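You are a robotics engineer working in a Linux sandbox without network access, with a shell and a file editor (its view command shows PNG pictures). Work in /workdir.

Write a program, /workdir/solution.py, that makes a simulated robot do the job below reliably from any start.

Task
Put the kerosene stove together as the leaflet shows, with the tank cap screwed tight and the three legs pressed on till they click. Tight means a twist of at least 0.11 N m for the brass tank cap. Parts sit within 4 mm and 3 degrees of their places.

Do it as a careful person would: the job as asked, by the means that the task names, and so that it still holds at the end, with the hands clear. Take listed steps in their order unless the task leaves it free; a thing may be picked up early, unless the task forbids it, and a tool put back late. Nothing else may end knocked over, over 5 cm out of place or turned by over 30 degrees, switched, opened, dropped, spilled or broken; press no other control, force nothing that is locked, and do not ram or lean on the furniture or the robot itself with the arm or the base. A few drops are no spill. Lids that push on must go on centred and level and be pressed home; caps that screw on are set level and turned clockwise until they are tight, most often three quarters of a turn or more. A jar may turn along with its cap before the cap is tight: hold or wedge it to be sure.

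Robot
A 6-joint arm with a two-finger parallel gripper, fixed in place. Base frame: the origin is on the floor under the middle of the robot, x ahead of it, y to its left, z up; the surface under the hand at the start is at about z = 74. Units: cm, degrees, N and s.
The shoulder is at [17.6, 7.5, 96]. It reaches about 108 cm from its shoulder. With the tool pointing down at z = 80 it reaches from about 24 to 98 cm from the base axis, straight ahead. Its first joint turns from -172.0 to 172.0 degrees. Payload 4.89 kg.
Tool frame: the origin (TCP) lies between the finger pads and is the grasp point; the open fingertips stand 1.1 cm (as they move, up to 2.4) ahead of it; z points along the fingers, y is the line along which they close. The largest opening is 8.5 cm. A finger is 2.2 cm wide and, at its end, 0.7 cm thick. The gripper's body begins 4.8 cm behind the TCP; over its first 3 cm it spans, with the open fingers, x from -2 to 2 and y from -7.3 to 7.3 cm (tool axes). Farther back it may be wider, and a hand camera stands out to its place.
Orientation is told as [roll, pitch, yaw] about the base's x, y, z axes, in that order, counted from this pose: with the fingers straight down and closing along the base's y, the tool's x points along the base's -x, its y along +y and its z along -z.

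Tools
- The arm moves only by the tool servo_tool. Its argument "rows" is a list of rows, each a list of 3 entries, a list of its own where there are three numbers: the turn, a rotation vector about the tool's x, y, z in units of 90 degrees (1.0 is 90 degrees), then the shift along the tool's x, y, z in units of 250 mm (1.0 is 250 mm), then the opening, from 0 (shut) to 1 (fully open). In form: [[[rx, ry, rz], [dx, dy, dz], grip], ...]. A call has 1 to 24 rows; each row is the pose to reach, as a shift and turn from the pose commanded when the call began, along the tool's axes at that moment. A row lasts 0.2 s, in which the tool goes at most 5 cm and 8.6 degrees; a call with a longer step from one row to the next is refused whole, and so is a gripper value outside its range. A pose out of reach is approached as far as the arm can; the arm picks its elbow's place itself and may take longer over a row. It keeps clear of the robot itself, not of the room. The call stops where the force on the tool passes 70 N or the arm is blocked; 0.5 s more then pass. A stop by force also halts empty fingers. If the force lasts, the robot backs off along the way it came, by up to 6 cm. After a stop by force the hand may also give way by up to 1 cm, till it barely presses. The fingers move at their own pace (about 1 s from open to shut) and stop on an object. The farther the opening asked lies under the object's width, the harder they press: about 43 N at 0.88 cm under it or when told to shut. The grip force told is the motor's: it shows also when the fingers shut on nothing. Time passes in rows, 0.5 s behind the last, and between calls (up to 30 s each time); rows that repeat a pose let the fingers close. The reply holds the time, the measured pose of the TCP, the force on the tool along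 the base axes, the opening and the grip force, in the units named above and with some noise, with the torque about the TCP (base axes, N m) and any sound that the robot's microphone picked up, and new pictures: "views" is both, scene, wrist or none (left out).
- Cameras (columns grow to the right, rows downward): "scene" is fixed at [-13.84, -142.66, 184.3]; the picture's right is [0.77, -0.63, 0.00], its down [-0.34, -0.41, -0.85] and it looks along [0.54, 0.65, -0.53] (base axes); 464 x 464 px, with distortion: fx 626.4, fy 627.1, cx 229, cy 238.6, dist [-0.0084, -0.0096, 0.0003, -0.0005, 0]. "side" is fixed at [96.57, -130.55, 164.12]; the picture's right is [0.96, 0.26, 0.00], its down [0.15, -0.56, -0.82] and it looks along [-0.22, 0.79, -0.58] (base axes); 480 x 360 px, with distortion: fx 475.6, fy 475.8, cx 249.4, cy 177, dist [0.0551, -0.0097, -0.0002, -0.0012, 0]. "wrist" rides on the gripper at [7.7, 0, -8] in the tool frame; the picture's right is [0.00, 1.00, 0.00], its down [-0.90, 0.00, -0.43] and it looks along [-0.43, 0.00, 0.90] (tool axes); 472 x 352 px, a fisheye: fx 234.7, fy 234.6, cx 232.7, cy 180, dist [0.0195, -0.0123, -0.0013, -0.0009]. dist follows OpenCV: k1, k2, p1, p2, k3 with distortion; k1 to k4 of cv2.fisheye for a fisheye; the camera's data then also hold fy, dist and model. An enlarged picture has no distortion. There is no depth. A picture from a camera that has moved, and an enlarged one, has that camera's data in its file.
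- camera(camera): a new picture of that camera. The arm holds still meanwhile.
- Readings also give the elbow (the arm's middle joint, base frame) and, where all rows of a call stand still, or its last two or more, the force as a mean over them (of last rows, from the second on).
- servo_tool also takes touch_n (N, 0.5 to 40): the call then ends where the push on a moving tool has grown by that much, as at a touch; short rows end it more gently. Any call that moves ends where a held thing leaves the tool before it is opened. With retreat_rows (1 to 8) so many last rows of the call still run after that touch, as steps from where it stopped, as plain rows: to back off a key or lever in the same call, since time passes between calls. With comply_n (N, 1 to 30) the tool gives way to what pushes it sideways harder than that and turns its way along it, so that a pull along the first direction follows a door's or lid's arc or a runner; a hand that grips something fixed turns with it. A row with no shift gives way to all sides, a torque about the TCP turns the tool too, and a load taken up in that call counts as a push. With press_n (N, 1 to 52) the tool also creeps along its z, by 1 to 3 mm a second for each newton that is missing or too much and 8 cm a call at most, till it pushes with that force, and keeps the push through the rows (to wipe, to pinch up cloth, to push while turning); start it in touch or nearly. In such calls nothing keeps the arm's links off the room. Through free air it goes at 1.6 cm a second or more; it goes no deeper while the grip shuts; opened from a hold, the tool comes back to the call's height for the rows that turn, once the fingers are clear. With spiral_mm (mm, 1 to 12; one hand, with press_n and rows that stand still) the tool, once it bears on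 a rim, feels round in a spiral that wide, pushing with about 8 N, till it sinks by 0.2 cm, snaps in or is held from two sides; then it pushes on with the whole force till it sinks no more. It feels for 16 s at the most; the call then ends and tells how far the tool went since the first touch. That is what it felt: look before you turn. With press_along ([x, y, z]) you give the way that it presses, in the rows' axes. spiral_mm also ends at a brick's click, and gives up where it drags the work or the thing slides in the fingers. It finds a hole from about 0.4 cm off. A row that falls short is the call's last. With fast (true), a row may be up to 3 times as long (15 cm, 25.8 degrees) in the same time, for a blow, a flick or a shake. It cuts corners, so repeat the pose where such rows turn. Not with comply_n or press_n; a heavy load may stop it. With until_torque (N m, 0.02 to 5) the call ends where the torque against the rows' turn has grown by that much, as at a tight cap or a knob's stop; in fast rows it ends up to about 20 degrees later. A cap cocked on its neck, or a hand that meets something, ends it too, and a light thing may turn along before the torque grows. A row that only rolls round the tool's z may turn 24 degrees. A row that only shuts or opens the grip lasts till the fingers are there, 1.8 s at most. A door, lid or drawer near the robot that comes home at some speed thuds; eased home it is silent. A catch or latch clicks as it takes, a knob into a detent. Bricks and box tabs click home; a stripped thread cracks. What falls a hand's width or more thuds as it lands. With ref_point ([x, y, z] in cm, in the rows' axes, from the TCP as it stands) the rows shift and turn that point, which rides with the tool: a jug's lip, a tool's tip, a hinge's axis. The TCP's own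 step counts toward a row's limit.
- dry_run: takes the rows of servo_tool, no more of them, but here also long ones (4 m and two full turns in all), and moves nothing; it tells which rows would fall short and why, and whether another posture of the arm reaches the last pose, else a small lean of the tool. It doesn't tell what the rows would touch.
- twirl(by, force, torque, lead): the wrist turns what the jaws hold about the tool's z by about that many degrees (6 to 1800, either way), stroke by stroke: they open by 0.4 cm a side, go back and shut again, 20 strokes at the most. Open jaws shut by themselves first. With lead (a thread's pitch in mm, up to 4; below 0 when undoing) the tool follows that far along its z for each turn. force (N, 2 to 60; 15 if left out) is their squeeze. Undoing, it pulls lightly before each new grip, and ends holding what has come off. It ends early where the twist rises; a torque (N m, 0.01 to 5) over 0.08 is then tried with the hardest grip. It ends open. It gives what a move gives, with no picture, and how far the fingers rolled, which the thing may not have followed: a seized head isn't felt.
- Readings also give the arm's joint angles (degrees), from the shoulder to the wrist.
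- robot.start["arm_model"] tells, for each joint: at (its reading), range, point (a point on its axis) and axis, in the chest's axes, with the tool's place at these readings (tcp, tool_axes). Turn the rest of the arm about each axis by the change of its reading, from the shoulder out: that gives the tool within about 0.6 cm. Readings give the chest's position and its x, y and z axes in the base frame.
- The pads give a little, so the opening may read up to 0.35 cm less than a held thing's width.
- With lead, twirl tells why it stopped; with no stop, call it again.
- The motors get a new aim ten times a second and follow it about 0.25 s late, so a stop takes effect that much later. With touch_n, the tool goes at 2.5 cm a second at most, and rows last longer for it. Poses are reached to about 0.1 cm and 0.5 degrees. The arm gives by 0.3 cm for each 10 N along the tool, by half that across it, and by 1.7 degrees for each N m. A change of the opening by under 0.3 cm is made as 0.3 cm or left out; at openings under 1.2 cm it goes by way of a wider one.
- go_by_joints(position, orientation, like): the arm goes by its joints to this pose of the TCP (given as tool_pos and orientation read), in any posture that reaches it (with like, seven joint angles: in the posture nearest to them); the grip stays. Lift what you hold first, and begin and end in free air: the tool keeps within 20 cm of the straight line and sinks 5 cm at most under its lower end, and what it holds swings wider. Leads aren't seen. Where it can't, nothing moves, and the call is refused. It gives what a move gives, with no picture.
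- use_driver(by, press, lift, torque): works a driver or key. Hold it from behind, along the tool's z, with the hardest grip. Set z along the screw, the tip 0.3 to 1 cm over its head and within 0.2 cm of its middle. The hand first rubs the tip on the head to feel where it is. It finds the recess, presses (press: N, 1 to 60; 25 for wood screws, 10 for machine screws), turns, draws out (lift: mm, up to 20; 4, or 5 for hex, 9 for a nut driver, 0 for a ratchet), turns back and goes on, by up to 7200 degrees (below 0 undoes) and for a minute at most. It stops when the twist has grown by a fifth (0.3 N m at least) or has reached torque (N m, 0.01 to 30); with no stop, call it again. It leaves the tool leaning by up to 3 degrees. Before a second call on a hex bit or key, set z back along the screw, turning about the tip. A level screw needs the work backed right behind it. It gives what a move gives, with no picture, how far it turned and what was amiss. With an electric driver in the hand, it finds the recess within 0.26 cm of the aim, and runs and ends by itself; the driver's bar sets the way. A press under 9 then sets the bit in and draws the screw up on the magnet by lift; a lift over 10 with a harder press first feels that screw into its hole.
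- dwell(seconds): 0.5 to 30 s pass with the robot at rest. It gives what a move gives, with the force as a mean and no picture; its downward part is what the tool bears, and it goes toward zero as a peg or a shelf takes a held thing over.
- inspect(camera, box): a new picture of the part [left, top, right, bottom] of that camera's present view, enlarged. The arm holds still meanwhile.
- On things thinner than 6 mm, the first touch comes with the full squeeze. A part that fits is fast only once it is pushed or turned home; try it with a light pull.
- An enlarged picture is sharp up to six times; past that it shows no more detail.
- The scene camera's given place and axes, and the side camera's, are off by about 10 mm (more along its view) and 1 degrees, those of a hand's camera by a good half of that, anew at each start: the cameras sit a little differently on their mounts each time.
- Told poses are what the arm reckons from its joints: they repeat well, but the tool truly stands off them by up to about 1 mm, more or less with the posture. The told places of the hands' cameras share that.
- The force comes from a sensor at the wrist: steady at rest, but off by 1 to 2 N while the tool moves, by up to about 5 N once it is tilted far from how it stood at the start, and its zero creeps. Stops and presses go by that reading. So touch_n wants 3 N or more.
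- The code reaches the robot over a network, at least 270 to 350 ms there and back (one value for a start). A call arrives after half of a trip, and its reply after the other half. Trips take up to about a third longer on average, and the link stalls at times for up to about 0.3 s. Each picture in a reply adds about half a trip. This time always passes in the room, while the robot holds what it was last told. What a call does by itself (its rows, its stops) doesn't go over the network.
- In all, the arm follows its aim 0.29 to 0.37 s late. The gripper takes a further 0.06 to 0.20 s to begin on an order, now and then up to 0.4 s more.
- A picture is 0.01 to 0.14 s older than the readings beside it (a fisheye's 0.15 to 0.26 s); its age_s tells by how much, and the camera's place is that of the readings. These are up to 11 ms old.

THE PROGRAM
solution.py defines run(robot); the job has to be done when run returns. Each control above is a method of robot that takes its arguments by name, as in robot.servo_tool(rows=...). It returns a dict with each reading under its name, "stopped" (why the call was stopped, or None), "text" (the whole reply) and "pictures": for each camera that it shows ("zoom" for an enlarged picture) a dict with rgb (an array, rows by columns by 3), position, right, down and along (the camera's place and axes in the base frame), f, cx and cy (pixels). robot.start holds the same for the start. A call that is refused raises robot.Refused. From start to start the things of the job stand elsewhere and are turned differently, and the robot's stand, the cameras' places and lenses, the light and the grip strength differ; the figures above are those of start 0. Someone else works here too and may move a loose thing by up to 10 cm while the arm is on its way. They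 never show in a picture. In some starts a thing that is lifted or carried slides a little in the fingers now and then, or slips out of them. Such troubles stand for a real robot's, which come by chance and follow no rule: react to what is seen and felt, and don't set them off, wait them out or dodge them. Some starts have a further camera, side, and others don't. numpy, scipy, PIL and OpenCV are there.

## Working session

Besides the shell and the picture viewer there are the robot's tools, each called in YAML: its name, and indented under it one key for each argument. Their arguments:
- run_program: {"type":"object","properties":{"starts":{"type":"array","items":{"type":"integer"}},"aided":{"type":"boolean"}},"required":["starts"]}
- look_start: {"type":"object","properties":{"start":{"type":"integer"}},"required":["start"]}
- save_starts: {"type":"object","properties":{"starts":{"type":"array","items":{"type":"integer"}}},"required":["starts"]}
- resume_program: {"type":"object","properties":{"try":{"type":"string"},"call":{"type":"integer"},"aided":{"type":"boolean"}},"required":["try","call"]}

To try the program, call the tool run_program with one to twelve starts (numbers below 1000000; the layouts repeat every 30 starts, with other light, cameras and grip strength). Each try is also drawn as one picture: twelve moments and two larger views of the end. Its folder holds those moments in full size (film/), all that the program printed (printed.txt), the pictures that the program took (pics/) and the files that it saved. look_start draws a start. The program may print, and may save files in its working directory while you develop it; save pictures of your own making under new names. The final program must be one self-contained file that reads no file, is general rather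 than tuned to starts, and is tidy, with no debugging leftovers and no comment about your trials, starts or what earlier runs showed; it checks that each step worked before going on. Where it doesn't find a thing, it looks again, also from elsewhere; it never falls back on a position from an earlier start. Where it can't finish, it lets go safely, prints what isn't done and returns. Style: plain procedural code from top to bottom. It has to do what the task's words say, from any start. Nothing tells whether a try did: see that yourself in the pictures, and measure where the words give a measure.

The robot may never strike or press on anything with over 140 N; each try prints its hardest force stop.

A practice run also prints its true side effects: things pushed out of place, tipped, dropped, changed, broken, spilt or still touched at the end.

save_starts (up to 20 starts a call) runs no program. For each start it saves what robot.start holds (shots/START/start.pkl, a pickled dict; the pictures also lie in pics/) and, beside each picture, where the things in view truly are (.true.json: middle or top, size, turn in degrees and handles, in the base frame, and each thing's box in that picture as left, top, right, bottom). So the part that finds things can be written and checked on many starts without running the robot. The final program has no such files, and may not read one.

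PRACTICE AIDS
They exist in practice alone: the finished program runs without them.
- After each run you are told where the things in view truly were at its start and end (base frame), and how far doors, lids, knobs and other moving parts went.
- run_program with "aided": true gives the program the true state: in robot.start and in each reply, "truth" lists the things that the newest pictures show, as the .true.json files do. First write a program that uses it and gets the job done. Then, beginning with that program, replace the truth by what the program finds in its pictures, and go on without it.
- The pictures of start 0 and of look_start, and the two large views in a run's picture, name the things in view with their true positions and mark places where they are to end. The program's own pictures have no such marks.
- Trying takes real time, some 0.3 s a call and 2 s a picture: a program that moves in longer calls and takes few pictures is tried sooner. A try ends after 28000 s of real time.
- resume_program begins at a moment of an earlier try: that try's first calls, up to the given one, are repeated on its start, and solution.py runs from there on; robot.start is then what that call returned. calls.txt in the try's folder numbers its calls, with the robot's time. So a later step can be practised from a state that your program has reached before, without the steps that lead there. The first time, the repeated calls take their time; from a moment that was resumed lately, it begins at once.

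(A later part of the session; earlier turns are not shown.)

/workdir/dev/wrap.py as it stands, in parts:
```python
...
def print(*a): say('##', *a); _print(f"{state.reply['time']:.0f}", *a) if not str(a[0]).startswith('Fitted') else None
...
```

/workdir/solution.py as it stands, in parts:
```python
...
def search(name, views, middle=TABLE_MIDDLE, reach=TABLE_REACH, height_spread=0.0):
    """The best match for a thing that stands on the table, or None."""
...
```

run_program:
  starts: [204,236,245,300,392,457,519,643,739,830]

```text
start 204: the program ran to its end; ended at 685 s after 295 calls; force stops 0; side effects: none; picture: runs/048_start204/film.png
truly, at the start (base frame, cm): stove tank middle [66.5, -13.8, 79.1], turned -84.0 degrees; narrow flame sleeve middle [50.7, -46.1, 77.3], turned -64.0 degrees; wide flame sleeve middle [47.4, -66.8, 78.1], turned -71.0 degrees; heat jacket middle [82.3, -64.5, 78.9], turned 122.0 degrees; flame spreader middle [36.5, -22.9, 75.1], turned 4.0 degrees; stove top ring middle [75.8, 27.2, 74.8], turned 171.0 degrees; pan support middle [71.9, -42.8, 75.6], turned 103.0 degrees; brass tank cap middle [41.1, -11.2, 74.7], turned -15.0 degrees; stove leg middle [56.2, 19.1, 82.6], turned -94.0 degrees; stove leg middle [55.9, 13.3, 82.6], turned -94.0 degrees; stove leg middle [55.5, 7.5, 82.6], turned -94.0 degrees
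truly, at the end (base frame, cm): stove tank middle [66.2, -13.8, 79.1], turned -85.0 degrees; narrow flame sleeve middle [66.3, -13.8, 86.7], turned -4.0 degrees; wide flame sleeve middle [66.3, -13.8, 87.5], turned 4.0 degrees; heat jacket middle [66.3, -13.8, 88.3], turned -108.0 degrees; flame spreader middle [66.2, -13.9, 90.5], turned 60.0 degrees; stove top ring middle [66.2, -13.9, 93.1], turned 154.0 degrees; pan support middle [66.2, -13.8, 94.1], turned 94.0 degrees; brass tank cap middle [56.2, -16.5, 81.2], turned 17.0 degrees; stove leg middle [61.6, -23.6, 86.2], turned -43.0 degrees; stove leg middle [60.1, -5.0, 86.2], turned 135.0 degrees; stove leg middle [77.0, -13.0, 86.2], turned 35.0 degrees; stove leaflet middle [94.9, -15.0, 87.3], turned -90.0 degrees; peg board middle [55.9, 13.3, 75.4], turned -94.0 degrees
Fitted the cap.
Fitted the narrow sleeve.
Again: the spreader is no longer where it was seen.
Fitted the spreader.
Fitted the wide sleeve.
Fitted the jacket.
Fitted the leg 1.
Fitted the leg 2.
Fitted the leg 3.
Fitted the top ring.
Fitted the pan support.
The stove is put together.

start 236: the program ran to its end; ended at 650 s after 292 calls; force stops 0; side effects: none; picture: runs/048_start236/film.png
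truly, at the start (base frame, cm): stove tank middle [75.0, 0.0, 79.1], turned -90.0 degrees; narrow flame sleeve middle [57.4, -36.0, 77.3], turned 22.0 degrees; wide flame sleeve middle [54.6, -48.9, 78.1], turned -105.0 degrees; heat jacket middle [97.3, -47.0, 78.9], turned -93.0 degrees; flame spreader middle [51.8, -0.8, 75.1], turned -135.0 degrees; stove top ring middle [84.2, 32.8, 74.8], turned -86.0 degrees; pan support middle [82.5, -24.2, 75.6], turned -50.0 degrees; brass tank cap middle [64.9, 46.1, 74.7], turned 160.0 degrees; stove leg middle [58.7, 30.3, 82.6], turned -105.0 degrees; stove leg middle [57.2, 24.7, 82.6], turned -105.0 degrees; stove leg middle [55.8, 19.1, 82.6], turned -105.0 degrees; peg board middle [57.2, 24.7, 75.4], turned -105.0 degrees
truly, at the end (base frame, cm): stove tank middle [75.4, -0.5, 79.1], turned -93.0 degrees; narrow flame sleeve middle [75.4, -0.5, 86.7], turned 81.0 degrees; wide flame sleeve middle [75.5, -0.5, 87.5], turned -45.0 degrees; heat jacket middle [75.4, -0.4, 88.3], turned 22.0 degrees; flame spreader middle [75.4, -0.5, 90.5], turned -120.0 degrees; stove top ring middle [75.4, -0.4, 93.1], turned -93.0 degrees; pan support middle [75.4, -0.5, 94.1], turned -3.0 degrees; brass tank cap middle [65.0, -1.8, 81.2], turned 134.0 degrees; stove leg middle [69.5, -9.6, 86.2], turned -61.0 degrees; stove leg middle [70.5, 9.1, 86.2], turned 132.0 degrees; stove leg middle [86.2, -1.1, 86.2], turned -118.0 degrees; stove leaflet middle [106.0, -2.8, 87.3], turned -91.0 degrees
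Fitted the cap.
Fitted the narrow sleeve.
Fitted the spreader.
Fitted the wide sleeve.
Again: the jacket is no longer where it was seen.
Fitted the jacket.
Fitted the leg 1.
Fitted the leg 2.
Fitted the leg 3.
Fitted the top ring.
Fitted the pan support.
The stove is put together.

start 245: the program ran to its end; ended at 663 s after 296 calls; force stops 0; side effects: none; picture: runs/048_start245/film.png
truly, at the start (base frame, cm): stove tank middle [75.0, 0.0, 79.1], turned -90.0 degrees; narrow flame sleeve middle [64.9, -29.0, 77.3], turned -92.0 degrees; wide flame sleeve middle [57.3, -43.3, 78.1], turned 81.0 degrees; heat jacket middle [99.6, -48.2, 78.9], turned -32.0 degrees; flame spreader middle [63.6, -18.2, 75.1], turned -92.0 degrees; stove top ring middle [83.7, 33.5, 74.8], turned -68.0 degrees; pan support middle [84.0, -23.5, 75.6], turned -45.0 degrees; brass tank cap middle [63.2, 41.3, 74.7], turned 81.0 degrees; stove leg middle [62.4, 28.7, 82.6], turned -125.0 degrees; stove leg middle [59.1, 24.0, 82.6], turned -125.0 degrees; stove leg middle [55.8, 19.2, 82.6], turned -125.0 degrees
truly, at the end (base frame, cm): stove tank middle [74.9, -0.5, 79.1], turned -93.0 degrees; narrow flame sleeve middle [75.0, -0.5, 86.7], turned -46.0 degrees; wide flame sleeve middle [75.0, -0.5, 87.5], turned 127.0 degrees; heat jacket middle [75.0, -0.5, 88.3], turned 85.0 degrees; flame spreader middle [75.0, -0.5, 90.5], turned -60.0 degrees; stove top ring middle [75.0, -0.5, 93.0], turned -93.0 degrees; pan support middle [75.0, -0.5, 94.1], turned -4.0 degrees; brass tank cap middle [64.6, -1.8, 81.2], turned 51.0 degrees; stove leg middle [69.0, -9.6, 86.2], turned -78.0 degrees; stove leg middle [70.1, 9.1, 86.2], turned 126.0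 degrees; stove leg middle [85.7, -1.1, 86.2], turned -123.0 degrees; stove leaflet middle [105.7, -0.1, 87.3], turned -91.0 degrees; peg board middle [59.1, 23.9, 75.4], turned -125.0 degrees
Fitted the cap.
Fitted the narrow sleeve.
Fitted the spreader.
Fitted the wide sleeve.
Fitted the jacket.
Fitted the leg 1.
Fitted the leg 2.
Fitted the leg 3.
Fitted the top ring.
Fitted the pan support.
The stove is put together.

start 300: the program ran to its end; ended at 653 s after 293 calls; force stops 0; side effects: none; picture: runs/048_start300/film.png
truly, at the start (base frame, cm): stove tank middle [75.0, -5.0, 79.1], turned -90.0 degrees; narrow flame sleeve middle [60.5, -24.9, 77.3], turned -99.0 degrees; wide flame sleeve middle [73.7, -56.8, 78.1], turned 2.0 degrees; heat jacket middle [95.1, -54.8, 78.9], turned 40.0 degrees; flame spreader middle [52.2, -8.7, 75.1], turned -94.0 degrees; stove top ring middle [83.4, 25.6, 74.8], turned -71.0 degrees; pan support middle [83.3, -29.6, 75.6], turned -50.0 degrees; brass tank cap middle [52.5, -0.1, 74.7], turned 138.0 degrees; stove leg middle [63.4, 24.2, 82.6], turned -113.0 degrees; stove leg middle [61.1, 18.8, 82.6], turned -113.0 degrees; stove leg middle [58.8, 13.5, 82.6], turned -113.0 degrees; peg board middle [61.1, 18.8, 75.4], turned -113.0 degrees
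truly, at the end (base frame, cm): stove tank middle [75.2, -5.5, 79.1], turned -91.0 degrees; narrow flame sleeve middle [75.2, -5.5, 86.7], turned -68.0 degrees; wide flame sleeve middle [75.2, -5.5, 87.5], turned 46.0 degrees; heat jacket middle [75.3, -5.4, 88.3], turned 161.0 degrees; flame spreader middle [75.2, -5.5, 90.5], turned -75.0 degrees; stove top ring middle [75.3, -5.5, 93.0], turned -92.0 degrees; pan support middle [75.3, -5.5, 94.1], turned -1.0 degrees; brass tank cap middle [64.9, -7.1, 81.2], turned -159.0 degrees; stove leg middle [69.6, -14.7, 86.2], turned -69.0 degrees; stove leg middle [70.0, 4.0, 86.2], turned 141.0 degrees; stove leg middle [86.0, -5.8, 86.2], turned -109.0 degrees; stove leaflet middle [104.9, -5.0, 87.3], turned -90.0 degrees; peg board middle [61.1, 18.9, 75.4], turned -113.0 degrees
Fitted the cap.
Again: the narrow sleeve is no longer where it was seen.
Fitted the narrow sleeve.
Fitted the spreader.
Fitted the wide sleeve.
Fitted the jacket.
Fitted the leg 1.
Fitted the leg 2.
Fitted the leg 3.
Fitted the top ring.
Fitted the pan support.
The stove is put together.

start 392: the program ran to its end; ended at 620 s after 281 calls; force stops 0; side effects: none; picture: runs/048_start392/film.png
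truly, at the start (base frame, cm): stove tank middle [75.0, -15.0, 79.1], turned -90.0 degrees; narrow flame sleeve middle [55.9, -38.9, 77.3], turned -143.0 degrees; wide flame sleeve middle [70.3, -59.3, 78.1], turned 152.0 degrees; heat jacket middle [92.0, -64.2, 78.9], turned 176.0 degrees; flame spreader middle [53.0, -15.5, 75.1], turned 10.0 degrees; stove top ring middle [82.6, 16.3, 74.8], turned -75.0 degrees; pan support middle [79.9, -37.9, 75.6], turned -67.0 degrees; brass tank cap middle [55.7, 13.7, 74.7], turned -110.0 degrees; stove leg middle [63.9, 16.7, 82.6], turned -88.0 degrees; stove leg middle [64.1, 10.9, 82.6], turned -88.0 degrees; stove leg middle [64.3, 5.1, 82.6], turned -88.0 degrees; peg board middle [64.1, 10.9, 75.4], turned -88.0 degrees
truly, at the end (base frame, cm): stove tank middle [75.0, -15.1, 79.1], turned -90.0 degrees; narrow flame sleeve middle [75.1, -15.1, 86.7], turned -98.0 degrees; wide flame sleeve middle [75.1, -15.1, 87.5], turned -145.0 degrees; heat jacket middle [75.1, -15.1, 88.3], turned -58.0 degrees; flame spreader middle [75.1, -15.1, 90.5], turned 45.0 degrees; stove top ring middle [75.0, -15.2, 93.0], turned -90.0 degrees; pan support middle [75.0, -15.2, 94.1], turned -89.0 degrees; brass tank cap middle [64.8, -16.9, 81.2], turned -167.0 degrees; stove leg middle [69.7, -24.5, 86.2], turned -27.0 degrees; stove leg middle [69.6, -5.8, 86.2], turned -73.0 degrees; stove leg middle [85.8, -15.1, 86.2], turned 37.0 degrees; stove leaflet middle [106.1, -14.6, 87.3], turned -92.0 degrees; peg board middle [64.1, 10.9, 75.4], turned -88.0 degrees
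Fitted the cap.
Fitted the narrow sleeve.
Fitted the spreader.
Fitted the wide sleeve.
Fitted the jacket.
Fitted the leg 1.
Fitted the leg 2.
Fitted the leg 3.
Fitted the top ring.
Fitted the pan support.
The stove is put together.

start 457: the program ran to its end; ended at 656 s after 285 calls; force stops 0; side effects: none; picture: runs/048_start457/film.png
truly, at the start (base frame, cm): stove tank middle [65.0, -10.0, 79.1], turned -90.0 degrees; narrow flame sleeve middle [50.2, -40.3, 77.3], turned -92.0 degrees; wide flame sleeve middle [52.7, -58.5, 78.1], turned -146.0 degrees; heat jacket middle [78.8, -60.3, 78.9], turned 30.0 degrees; flame spreader middle [46.8, -29.2, 75.1], turned 108.0 degrees; stove top ring middle [68.8, 20.8, 74.8], turned -74.0 degrees; pan support middle [74.0, -33.5, 75.6], turned -45.0 degrees; brass tank cap middle [48.5, 37.6, 74.7], turned 157.0 degrees; stove leg middle [41.7, 20.7, 82.6], turned -76.0 degrees; stove leg middle [43.1, 15.1, 82.6], turned -76.0 degrees; stove leg middle [44.5, 9.5, 82.6], turned -76.0 degrees
truly, at the end (base frame, cm): stove tank middle [64.9, -10.3, 79.1], turned -89.0 degrees; narrow flame sleeve middle [64.8, -10.3, 86.7], turned -32.0 degrees; wide flame sleeve middle [65.0, -10.3, 87.5], turned -88.0 degrees; heat jacket middle [65.0, -10.2, 88.3], turned 135.0 degrees; flame spreader middle [64.8, -10.3, 90.5], turned 150.0 degrees; stove top ring middle [65.0, -10.3, 93.0], turned -90.0 degrees; pan support middle [65.0, -10.3, 94.1], turned -89.0 degrees; brass tank cap middle [54.7, -12.2, 81.2], turned 134.0 degrees; stove leg middle [59.6, -19.7, 86.2], turned -30.0 degrees; stove leg middle [59.4, -1.0, 86.2], turned -75.0 degrees; stove leg middle [75.7,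 -10.1, 86.2], turned 36.0 degrees; stove leaflet middle [95.8, -8.9, 87.3], turned -91.0 degrees
Fitted the cap.
Fitted the narrow sleeve.
Fitted the spreader.
Fitted the wide sleeve.
Fitted the jacket.
Fitted the leg 1.
Fitted the leg 2.
Fitted the leg 3.
Fitted the top ring.
Fitted the pan support.
The stove is put together.

start 519: the program ran to its end; ended at 729 s after 322 calls; force stops 0; side effects: none; picture: runs/048_start519/film.png
truly, at the start (base frame, cm): stove tank middle [70.0, -5.0, 79.1], turned -90.0 degrees; narrow flame sleeve middle [60.3, -34.3, 77.3], turned -89.0 degrees; wide flame sleeve middle [46.6, -35.9, 78.1], turned 3.0 degrees; heat jacket middle [76.2, -51.4, 78.9], turned -97.0 degrees; flame spreader middle [51.6, -16.5, 75.1], turned -99.0 degrees; stove top ring middle [80.4, 26.1, 74.8], turned -76.0 degrees; pan support middle [79.0, -28.5, 75.6], turned -45.0 degrees; brass tank cap middle [50.3, 24.6, 74.7], turned -105.0 degrees; stove leg middle [58.6, 27.2, 82.6], turned -88.0 degrees; stove leg middle [58.8, 21.4, 82.6], turned -88.0 degrees; stove leg middle [59.0, 15.6, 82.6], turned -88.0 degrees; peg board middle [58.8, 21.4, 75.4], turned -88.0 degrees
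truly, at the end (base frame, cm): stove tank middle [69.4, -5.4, 79.1], turned -91.0 degrees; narrow flame sleeve middle [69.4, -5.5, 86.7], turned -45.0 degrees; wide flame sleeve middle [69.5, -5.4, 87.5], turned 63.0 degrees; heat jacket middle [69.5, -5.4, 88.3], turned -52.0 degrees; flame spreader middle [69.4, -5.4, 90.5], turned -60.0 degrees; stove top ring middle [69.5, -5.5, 93.0], turned -91.0 degrees; pan support middle [69.5, -5.5, 94.1], turned -1.0 degrees; brass tank cap middle [59.2, -7.1, 81.2], turned -164.0 degrees; stove leg middle [63.9, -14.7, 86.2], turned -42.0 degrees; stove leg middle [64.2, 4.0, 86.2], turned 137.0 degrees; stove leg middle [80.2, -5.6, 86.2], turned -114.0 degrees; stove leaflet middle [101.0, -9.6, 87.3], turned -90.0 degrees; peg board middle [58.8, 21.4, 75.4], turned -88.0 degrees
Again: the cap does not sit square in the fingers.
Fitted the cap.
Fitted the narrow sleeve.
Fitted the spreader.
Again: the wide sleeve left the fingers.
Fitted the wide sleeve.
Fitted the jacket.
Fitted the leg 1.
Fitted the leg 2.
Fitted the leg 3.
Fitted the top ring.
Fitted the pan support.
The stove is put together.

start 643: the program ran to its end; ended at 714 s after 314 calls; force stops 0; side effects: none; picture: runs/048_start643/film.png
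truly, at the start (base frame, cm): stove tank middle [73.6, -12.4, 79.1], turned -101.0 degrees; narrow flame sleeve middle [41.9, -42.1, 77.3], turned -69.0 degrees; wide flame sleeve middle [50.5, -59.7, 78.1], turned -20.0 degrees; heat jacket middle [71.4, -65.3, 78.9], turned 84.0 degrees; flame spreader middle [49.1, -9.1, 75.1], turned -40.0 degrees; stove top ring middle [77.5, 22.0, 74.8], turned 90.0 degrees; pan support middle [75.8, -40.5, 75.6], turned -66.0 degrees; brass tank cap middle [44.5, 1.9, 74.7], turned 81.0 degrees; stove leg middle [59.5, 18.3, 82.6], turned -90.0 degrees; stove leg middle [59.5, 12.5, 82.6], turned -90.0 degrees; stove leg middle [59.5, 6.7, 82.6], turned -90.0 degrees; peg board middle [59.5, 12.5, 75.4], turned -90.0 degrees
truly, at the end (base frame, cm): stove tank middle [73.5, -12.7, 79.1], turned -102.0 degrees; narrow flame sleeve middle [73.5, -12.7, 86.7], turned -9.0 degrees; wide flame sleeve middle [73.6, -12.8, 87.5], turned 49.0 degrees; heat jacket middle [73.6, -12.7, 88.3], turned 153.0 degrees; flame spreader middle [73.5, -12.8, 90.5], turned -14.0 degrees; stove top ring middle [73.5, -12.7, 93.0], turned 19.0 degrees; pan support middle [73.5, -12.7, 94.1], turned -12.0 degrees; brass tank cap middle [63.1, -12.4, 81.2], turned 170.0 degrees; stove leg middle [66.4, -20.8, 86.2], turned -41.0 degrees; stove leg middle [70.1, -2.5, 86.2], turned 122.0 degrees; stove leg middle [84.1, -14.9, 86.2], turned 24.0 degrees; stove leaflet middle [100.4, -19.5, 87.3], turned -90.0 degrees; peg board middle [59.5, 12.5, 75.4], turned -90.0 degrees
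Again: the cap is no longer where it was seen.
Fitted the cap.
Fitted the narrow sleeve.
Fitted the spreader.
Again: the wide sleeve left the fingers.
Fitted the wide sleeve.
Fitted the jacket.
Fitted the leg 1.
Fitted the leg 2.
Fitted the leg 3.
Fitted the top ring.
Fitted the pan support.
The stove is put together.

start 739: the program ran to its end; ended at 680 s after 284 calls; force stops 0; side effects: none; picture: runs/048_start739/film.png
truly, at the start (base frame, cm): stove tank middle [65.9, -5.7, 79.1], turned -87.0 degrees; narrow flame sleeve middle [52.5, -34.2, 77.3], turned 75.0 degrees; wide flame sleeve middle [46.2, -59.5, 78.1], turned 116.0 degrees; heat jacket middle [71.7, -60.4, 78.9], turned 92.0 degrees; flame spreader middle [43.7, -13.7, 75.1], turned -37.0 degrees; stove top ring middle [82.7, 29.3, 74.8], turned 6.0 degrees; pan support middle [72.4, -34.8, 75.6], turned -33.0 degrees; brass tank cap middle [52.9, 37.8, 74.7], turned -71.0 degrees; stove leg middle [46.6, 14.3, 82.6], turned -112.0 degrees; stove leg middle [44.4, 8.9, 82.6], turned -112.0 degrees; stove leg middle [42.3, 3.5, 82.6], turned -112.0 degrees
truly, at the end (base frame, cm): stove tank middle [65.9, -5.8, 79.1], turned -88.0 degrees; narrow flame sleeve middle [65.9, -5.8, 86.7], turned 119.0 degrees; wide flame sleeve middle [65.9, -5.8, 87.5], turned -169.0 degrees; heat jacket middle [65.9, -5.7, 88.3], turned 153.0 degrees; flame spreader middle [65.8, -5.7, 90.5], turned 0.0 degrees; stove top ring middle [65.8, -5.7, 93.0], turned 32.0 degrees; pan support middle [65.9, -5.8, 94.1], turned 2.0 degrees; brass tank cap middle [55.8, -7.9, 81.2], turned -101.0 degrees; stove leg middle [60.8, -15.3, 86.2], turned -52.0 degrees; stove leg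 middle [60.2, 3.4, 86.2], turned 130.0 degrees; stove leg middle [76.7, -5.4, 86.2], turned -120.0 degrees; stove leaflet middle [96.4, -10.3, 87.3], turned -90.0 degrees; peg board middle [44.4, 8.9, 75.4], turned -112.0 degrees
Fitted the cap.
Fitted the narrow sleeve.
Fitted the spreader.
Fitted the wide sleeve.
Fitted the jacket.
Fitted the leg 1.
Fitted the leg 2.
Fitted the leg 3.
Fitted the top ring.
Fitted the pan support.
The stove is put together.

start 830: the program ran to its end; ended at 692 s after 304 calls; force stops 0; side effects: none; picture: runs/048_start830/film.png
truly, at the start (base frame, cm): stove tank middle [70.0, 0.0, 79.1], turned -90.0 degrees; narrow flame sleeve middle [45.8, -21.0, 77.3], turned -81.0 degrees; wide flame sleeve middle [53.6, -49.6, 78.1], turned 174.0 degrees; heat jacket middle [76.3, -50.7, 78.9], turned -106.0 degrees; flame spreader middle [49.8, 3.9, 75.1], turned -115.0 degrees; stove top ring middle [78.5, 32.9, 74.8], turned -72.0 degrees; pan support middle [79.0, -23.5, 75.6], turned -45.0 degrees; brass tank cap middle [56.1, 39.3, 74.7], turned 69.0 degrees; stove leg middle [43.6, 26.4, 82.6], turned -61.0 degrees; stove leg middle [46.4, 21.4, 82.6], turned -61.0 degrees; stove leg middle [49.2, 16.3, 82.6], turned -61.0 degrees
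truly, at the end (base frame, cm): stove tank middle [70.1, -0.3, 79.1], turned -91.0 degrees; narrow flame sleeve middle [70.2, -0.2, 86.7], turned -35.0 degrees; wide flame sleeve middle [70.2, -0.2, 87.5], turned -127.0 degrees; heat jacket middle [70.1, -0.3, 88.3], turned -62.0 degrees; flame spreader middle [70.1, -0.3, 90.5], turned -104.0 degrees; stove top ring middle [70.2, -0.4, 93.0], turned -92.0 degrees; pan support middle [70.2, -0.4, 94.1], turned -1.0 degrees; brass tank cap middle [59.8, -1.8, 81.2], turned 45.0 degrees; stove leg middle [64.5, -9.5, 86.2], turned -32.0 degrees; stove leg middle [64.9, 9.2, 86.2], turned -77.0 degrees; stove leg middle [80.9, -0.6, 86.2], turned 32.0 degrees; stove leaflet middle [101.2, -1.5, 87.3], turned -90.0 degrees
Fitted the cap.
Again: the narrow sleeve is no longer where it was seen.
Fitted the narrow sleeve.
Fitted the spreader.
Fitted the wide sleeve.
Fitted the jacket.
Fitted the leg 1.
Fitted the leg 2.
Fitted the leg 3.
Fitted the top ring.
Fitted the pan support.
The stove is put together.
```

```bash
cd /workdir; md5sum solution.py dev/core.py; ls runs/048_start204 runs/048_start204/film; tail -3 runs/048_start204/calls.txt | cut -c1-200; grep -h -i twirl runs/048_start*/calls.txt | cut -c1-220 | head -24; python3 - <<'E'
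import cv2,numpy as np,glob
ims=[]
for s in [204,236,245,300,392,457,519,643,739,830]:
    im=cv2.imread(f'/workdir/runs/048_start{s}/film.png')
    a=im[600:1000,120:520].copy(); cv2.putText(a,str(s),(5,390),0,0.9,(255,255,255),2)
    ims.append(cv2.resize(a,(320,320),interpolation=cv2.INTER_AREA))
cv2.imwrite('/workdir/dev/t.png',np.vstack([np.hstack(ims[:5]),np.hstack(ims[5:])]))
E
```

```text
6a54b9e239102341d91fda42bf77c52d  solution.py
6a54b9e239102341d91fda42bf77c52d  dev/core.py
runs/048_start204:
calls.txt
film
film.png
pics
printed.txt
solution.py

runs/048_start204/film:
00_0s.png
01_18s.png
02_79s.png
03_100s.png
04_168s.png
05_218s.png
06_273s.png
07_322s.png
08_398s.png
09_484s.png
10_600s.png
11_685s.png
293 681.8 s servo_tool
294 682.2 s camera
295 684.8 s servo_tool
49 167.8 s twirl
50 194.7 s twirl
49 151.2 s twirl
50 186.9 s twirl
50 171.6 s twirl
51 207.8 s twirl
47 162.8 s twirl
48 199.0 s twirl
48 155.2 s twirl
49 181.9 s twirl
50 172.0 s twirl
51 199.3 s twirl
70 213.6 s twirl
71 249.0 s twirl
54 172.3 s twirl
55 199.5 s twirl
46 152.5 s twirl
47 180.2 s twirl
48 156.9 s twirl
49 194.1 s twirl
```

View /workdir/dev/t.png

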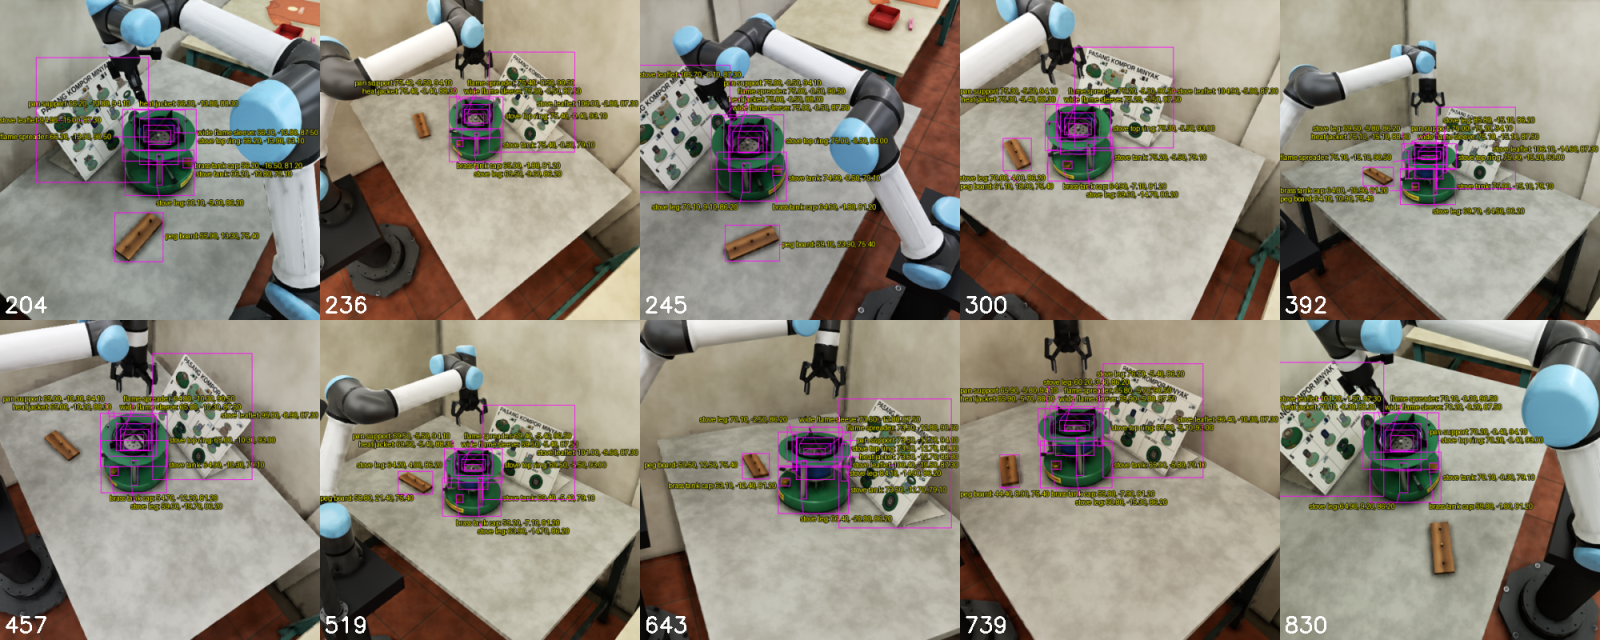

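```bash
cd /workdir && python3 - <<'E'
import ast,re,collections
src=open('solution.py').read(); t=ast.parse(src)
loads=collections.Counter(n.id for n in ast.walk(t) if isinstance(n,ast.Name) and isinstance(n.ctx,ast.Load))
top=[n.name for n in t.body if isinstance(n,(ast.FunctionDef,ast.ClassDef))]+[x.id for n in t.body if isinstance(n,ast.Assign) for g in n.targets for x in ast.walk(g) if isinstance(x,ast.Name)]
print('unused top-level:',[n for n in top if not loads[n]])
import builtins
known=set(top)|set(dir(builtins))|{'Record','cv2','np','ndimage','Rotation'}
for f in [n for n in t.body if isinstance(n,ast.FunctionDef)]:
    st={n.id for n in ast.walk(f) if isinstance(n,ast.Name) and isinstance(n.ctx,ast.Store)}|{a.arg for n in ast.walk(f) if isinstance(n,ast.arguments) for a in n.args+([n.kwarg] if n.kwarg else [])+([n.vararg] if n.vararg else [])}|{n.name for n in ast.walk(f) if isinstance(n,(ast.FunctionDef,ast.ExceptHandler)) and n is not f and n.name}
    ld={n.id for n in ast.walk(f) if isinstance(n,ast.Name) and isinstance(n.ctx,ast.Load)}
    if st-ld-{'_'}: print(f.name,'unused',st-ld-{'_'})
    if ld-st-known: print(f.name,'UNDEFINED',ld-st-known)
print([l.strip() for l in src.splitlines() if re.search(r'\b(open\(|trial run|debug|TODO|start \d|sleep)',l)])
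print([l.strip() for l in src.splitlines() if l.strip().startswith('#') and '-----' not in l])
E
sed -n '/^def screw_tight/,$p' solution.py
```

```text
unused top-level: ['run']
[]
['# period: the turn after which a part looks the same (0 if round). skin: circles (radius, z) that show its colour.', '# rims: circles that show as edges from afar.', '# Lowest and highest (brightness, red / green, blue / green) with the table top taken as white,', "# and the share of a part's skin that usually shows the colour.", '# A flat part that has landed upside down is taken by its rim and stood on its edge, from where it tips upright.', '# The pan support then leans on the fingers, and sinks as they draw away level.', '# A standing leg shows no gleam from above.', '# The ends of a lying cap look alike from above, so it keeps the direction that was guessed.', '# A far sleeve is pinched by its near wall with the hand leaning outward, and swings into line with the fingers.', '# After repeated failures other grasps get their turn.', '# The pads bring the part square to themselves, and its wall or its middle between them.', '# The thing must clear obstacles even if it slides down as far as the fingers still touch it.', '# The tank may have turned a little about the cap, which stayed under the hand.', "# Only from off the stove's axis can a sleeve's rim be told from the rim of the burner's tray."]
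def screw_tight():
    """Turns the cap clockwise till the twist is well over what counts as tight."""
    first = yaw_and_lean(state.aim, state.aim_axes)[0]
    early = move(axes=spin(-120 - first) @ state.aim_axes, turn=15, press_n=4, until_torque=0.17)
    rolled = first - yaw_and_lean(state.pos, state.axes)[0]
    cap, state.held = state.held, None
    stopped = early
    for _ in range(4):
        if stopped:
            break
        reply = note(state.robot.twirl(by=400, force=30, torque=0.17, lead=2))
        rolled, stopped = rolled + abs(reply['fingers rolled']), reply['stopped']
    tight = 'torque' in str(stopped) and rolled > 270
    if not tight:
        note(state.robot.twirl(by=-1000, force=30, lead=-2))
    aim_at_present_pose()
    set_opening(cap.handling.release)
    move(state.aim + 7 * UP, step=2.5)
    # The tank may have turned a little about the cap, which stayed under the hand.
    neck = np.r_[state.pos[:2], seat_of(cap)[0][2]]
    shift_things(stove(), neck - seat_of(cap)[0])
    fit(stove(), [look()], [0.15, 0.15, 0, 0, 0, 4], neck)
    cap.pos, cap.axes = seat_of(cap)[0] - 0.45 * tight * UP, np.eye(3)
    if not tight:
        raise Retry('the cap did not run down its thread')


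def press_till_click():
    for force in (12, 22, 32, 42, 50):
        if not state.clicked:
            move(wait=4, press_n=force)
    if not state.clicked:
        move(state.aim + 4 * UP, step=0.5)
        raise Retry(f'the {state.held.name} did not click')
    leg = state.held
    let_go()
    leg.pos, leg.axes = seat_of(leg)[0] - 0.1 * UP, np.eye(3)


def is_in_place(thing, views):
    """Measures a part that lies loose on the stove, and tells whether it sits on its seat."""
    seat, yaw, _ = seat_of(thing)
    level = np.r_[thing.pos[:2], seat[2]], spin(yaw_of(thing.axes))
    thing.pos, thing.axes = level
    loose = fit([thing], views, [0.4, 0.4, 0.6, 3, 3, 1.5])
    loose_pose = thing.pos, thing.axes
    thing.pos, thing.axes = level
    seated = fit([thing], views, [0.15, 0.15, 0, 0, 0, 1])
    if seated < 0.3 or loose > seated + 0.12:
        thing.pos, thing.axes = loose_pose
    turned = 0 if yaw is None else abs(wrap(yaw_of(thing.axes) - yaw, thing.model.period))
    aside = length((thing.pos - seat)[:2]) if thing.name in FASTENED else distance_to_stove(thing)
    above = abs(thing.pos[2] - seat[2])
    return max(seated, loose) > 0.3 and max(aside, above) < 0.38 and max(tilt_of(thing), turned) < 2.9


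def views_of_stove(turns, pitch):
    """Pictures of the stove from above; its pose is measured afresh in them."""
    top = max(part.pos[2] + part.model.height for part in stove())
    views = []
    for turn in turns:
        view = look_at(np.r_[state.things['tank'].pos[:2], top - 2], turn, 26, pitch)
        views = views + [view] if follow_stove(view) else [look()]
    if not state.things['top ring'].fitted:
        fit([part for part in stove() if part.name in ('tank', *FASTENED)], views, [0.1, 0.1, 0, 0, 0, 0.5])
    return views


def review_stove():
    """Looks at the stove again. Loose parts that are seen out of place from all sides have to be fitted anew."""
    covers = {'narrow sleeve': 'spreader', 'wide sleeve': 'top ring', 'jacket': 'top ring'}
    astray = [part for part in stove() if part.name not in ('tank', *FASTENED)
              and not (part.name in covers and state.things[covers[part.name]].fitted)]
    for turns in ((0, 60), (-60, 120)):
        views = views_of_stove(turns, 15)
        astray = [part for part in astray if len(outline(part, views[0], clear_mask(views[0]))[0]) > 60
                  and not is_in_place(part, views)]
        if not astray:
            return
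    for part in astray:
        part.fitted = False
    raise Retry('out of place: ' + ', '.join(part.name for part in astray))


def lies_on_its_seat(thing):
    """Whether a part that was last seen over its seat, and may have dropped, now sits there."""
    if state.held or length((thing.pos - seat_of(thing)[0])[:2]) > 6:
        return False
    # Only from off the stove's axis can a sleeve's rim be told from the rim of the burner's tray.
    views = views_of_stove((0, 80), 0)
    trial = new_thing(thing.name, seat_of(thing)[0], spin(yaw_of(thing.axes)))
    if trial.model.period:
        scan_yaw([trial], views, trial.model.period)
    if not (is_in_place(trial, views) and support([trial], views) > 0.4 and has_its_colour(trial, views)):
        return False
    remember(trial)
    return True


def fetch(name):
    """Takes a part from wherever it is and sets it on its seat."""
    thing = state.held and best_match([put_on_table()]) or locate(name)
    remember(thing)
    if name in state.handled and distance_to_stove(thing) < 20 or state.failures[name] % 3 == 2:
        review_stove()
    take_hold(thing)
    lift(state.held)
    set_on_seat(state.held)


def fit_part(name):
    """One try at a part: seats it, fastens it and checks it."""
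    if not lies_on_its_seat(state.things[name]):
        fetch(name)
    elif name in FASTENED:
        take_hold(state.things[name])
    thing = state.things[name]
    if name == 'cap':
        screw_tight()
    elif name in LEGS:
        press_till_click()
    elif state.held:
        let_go()
        view = look()
        if not (follow_stove(view) and is_in_place(thing, [view])):
            raise Retry(f'the {name} is not seen to sit in its place')
    thing.fitted = True


def still_to_fit():
    return [name for name in ORDER if name not in state.things or not state.things[name].fitted]


def assemble():
    find_everything()
    while still_to_fit():
        name = still_to_fit()[0]
        try:
            fit_part(name)
            print(f'Fitted the {name}.')
            if name in (LEGS[-1], ORDER[-1]):
                review_stove()
        except Retry as trouble:
            print(f'Again: {trouble}.')
            state.failures[name] += 1
            if state.failures[name] > 9:
                raise Unfinished(f'the {name} could not be fitted') from trouble
            if state.failures[name] > 1 and name not in state.pegged:
                state.handled.add(name)


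def withdraw():
    """Puts down whatever is still held and takes the hand clear."""
    if state.held:
        put_on_table()
    travel(state.aim, state.aim_axes, FULL_OPENING)


def run(robot):
    vars(state).update(robot=robot, things={}, pegged=dict(zip(LEGS, PEGS)), homes=[], handled=set(), held=None,
                       in_hand=None, clicked=False, failures=dict.fromkeys(ORDER, 0), mount=np.zeros(6),
                       opening=FULL_OPENING)
    note(robot.start)
    aim_at_present_pose()
    try:
        assemble()
        print('The stove is put together.')
    except (Unfinished, Retry, robot.Refused) as trouble:
        print(f'Stopped: {trouble}. Not done:', ', '.join(still_to_fit()))
    try:
        withdraw()
    except (Unfinished, Retry, robot.Refused) as trouble:
        print(f'The hand could not be taken clear: {trouble}.')
```

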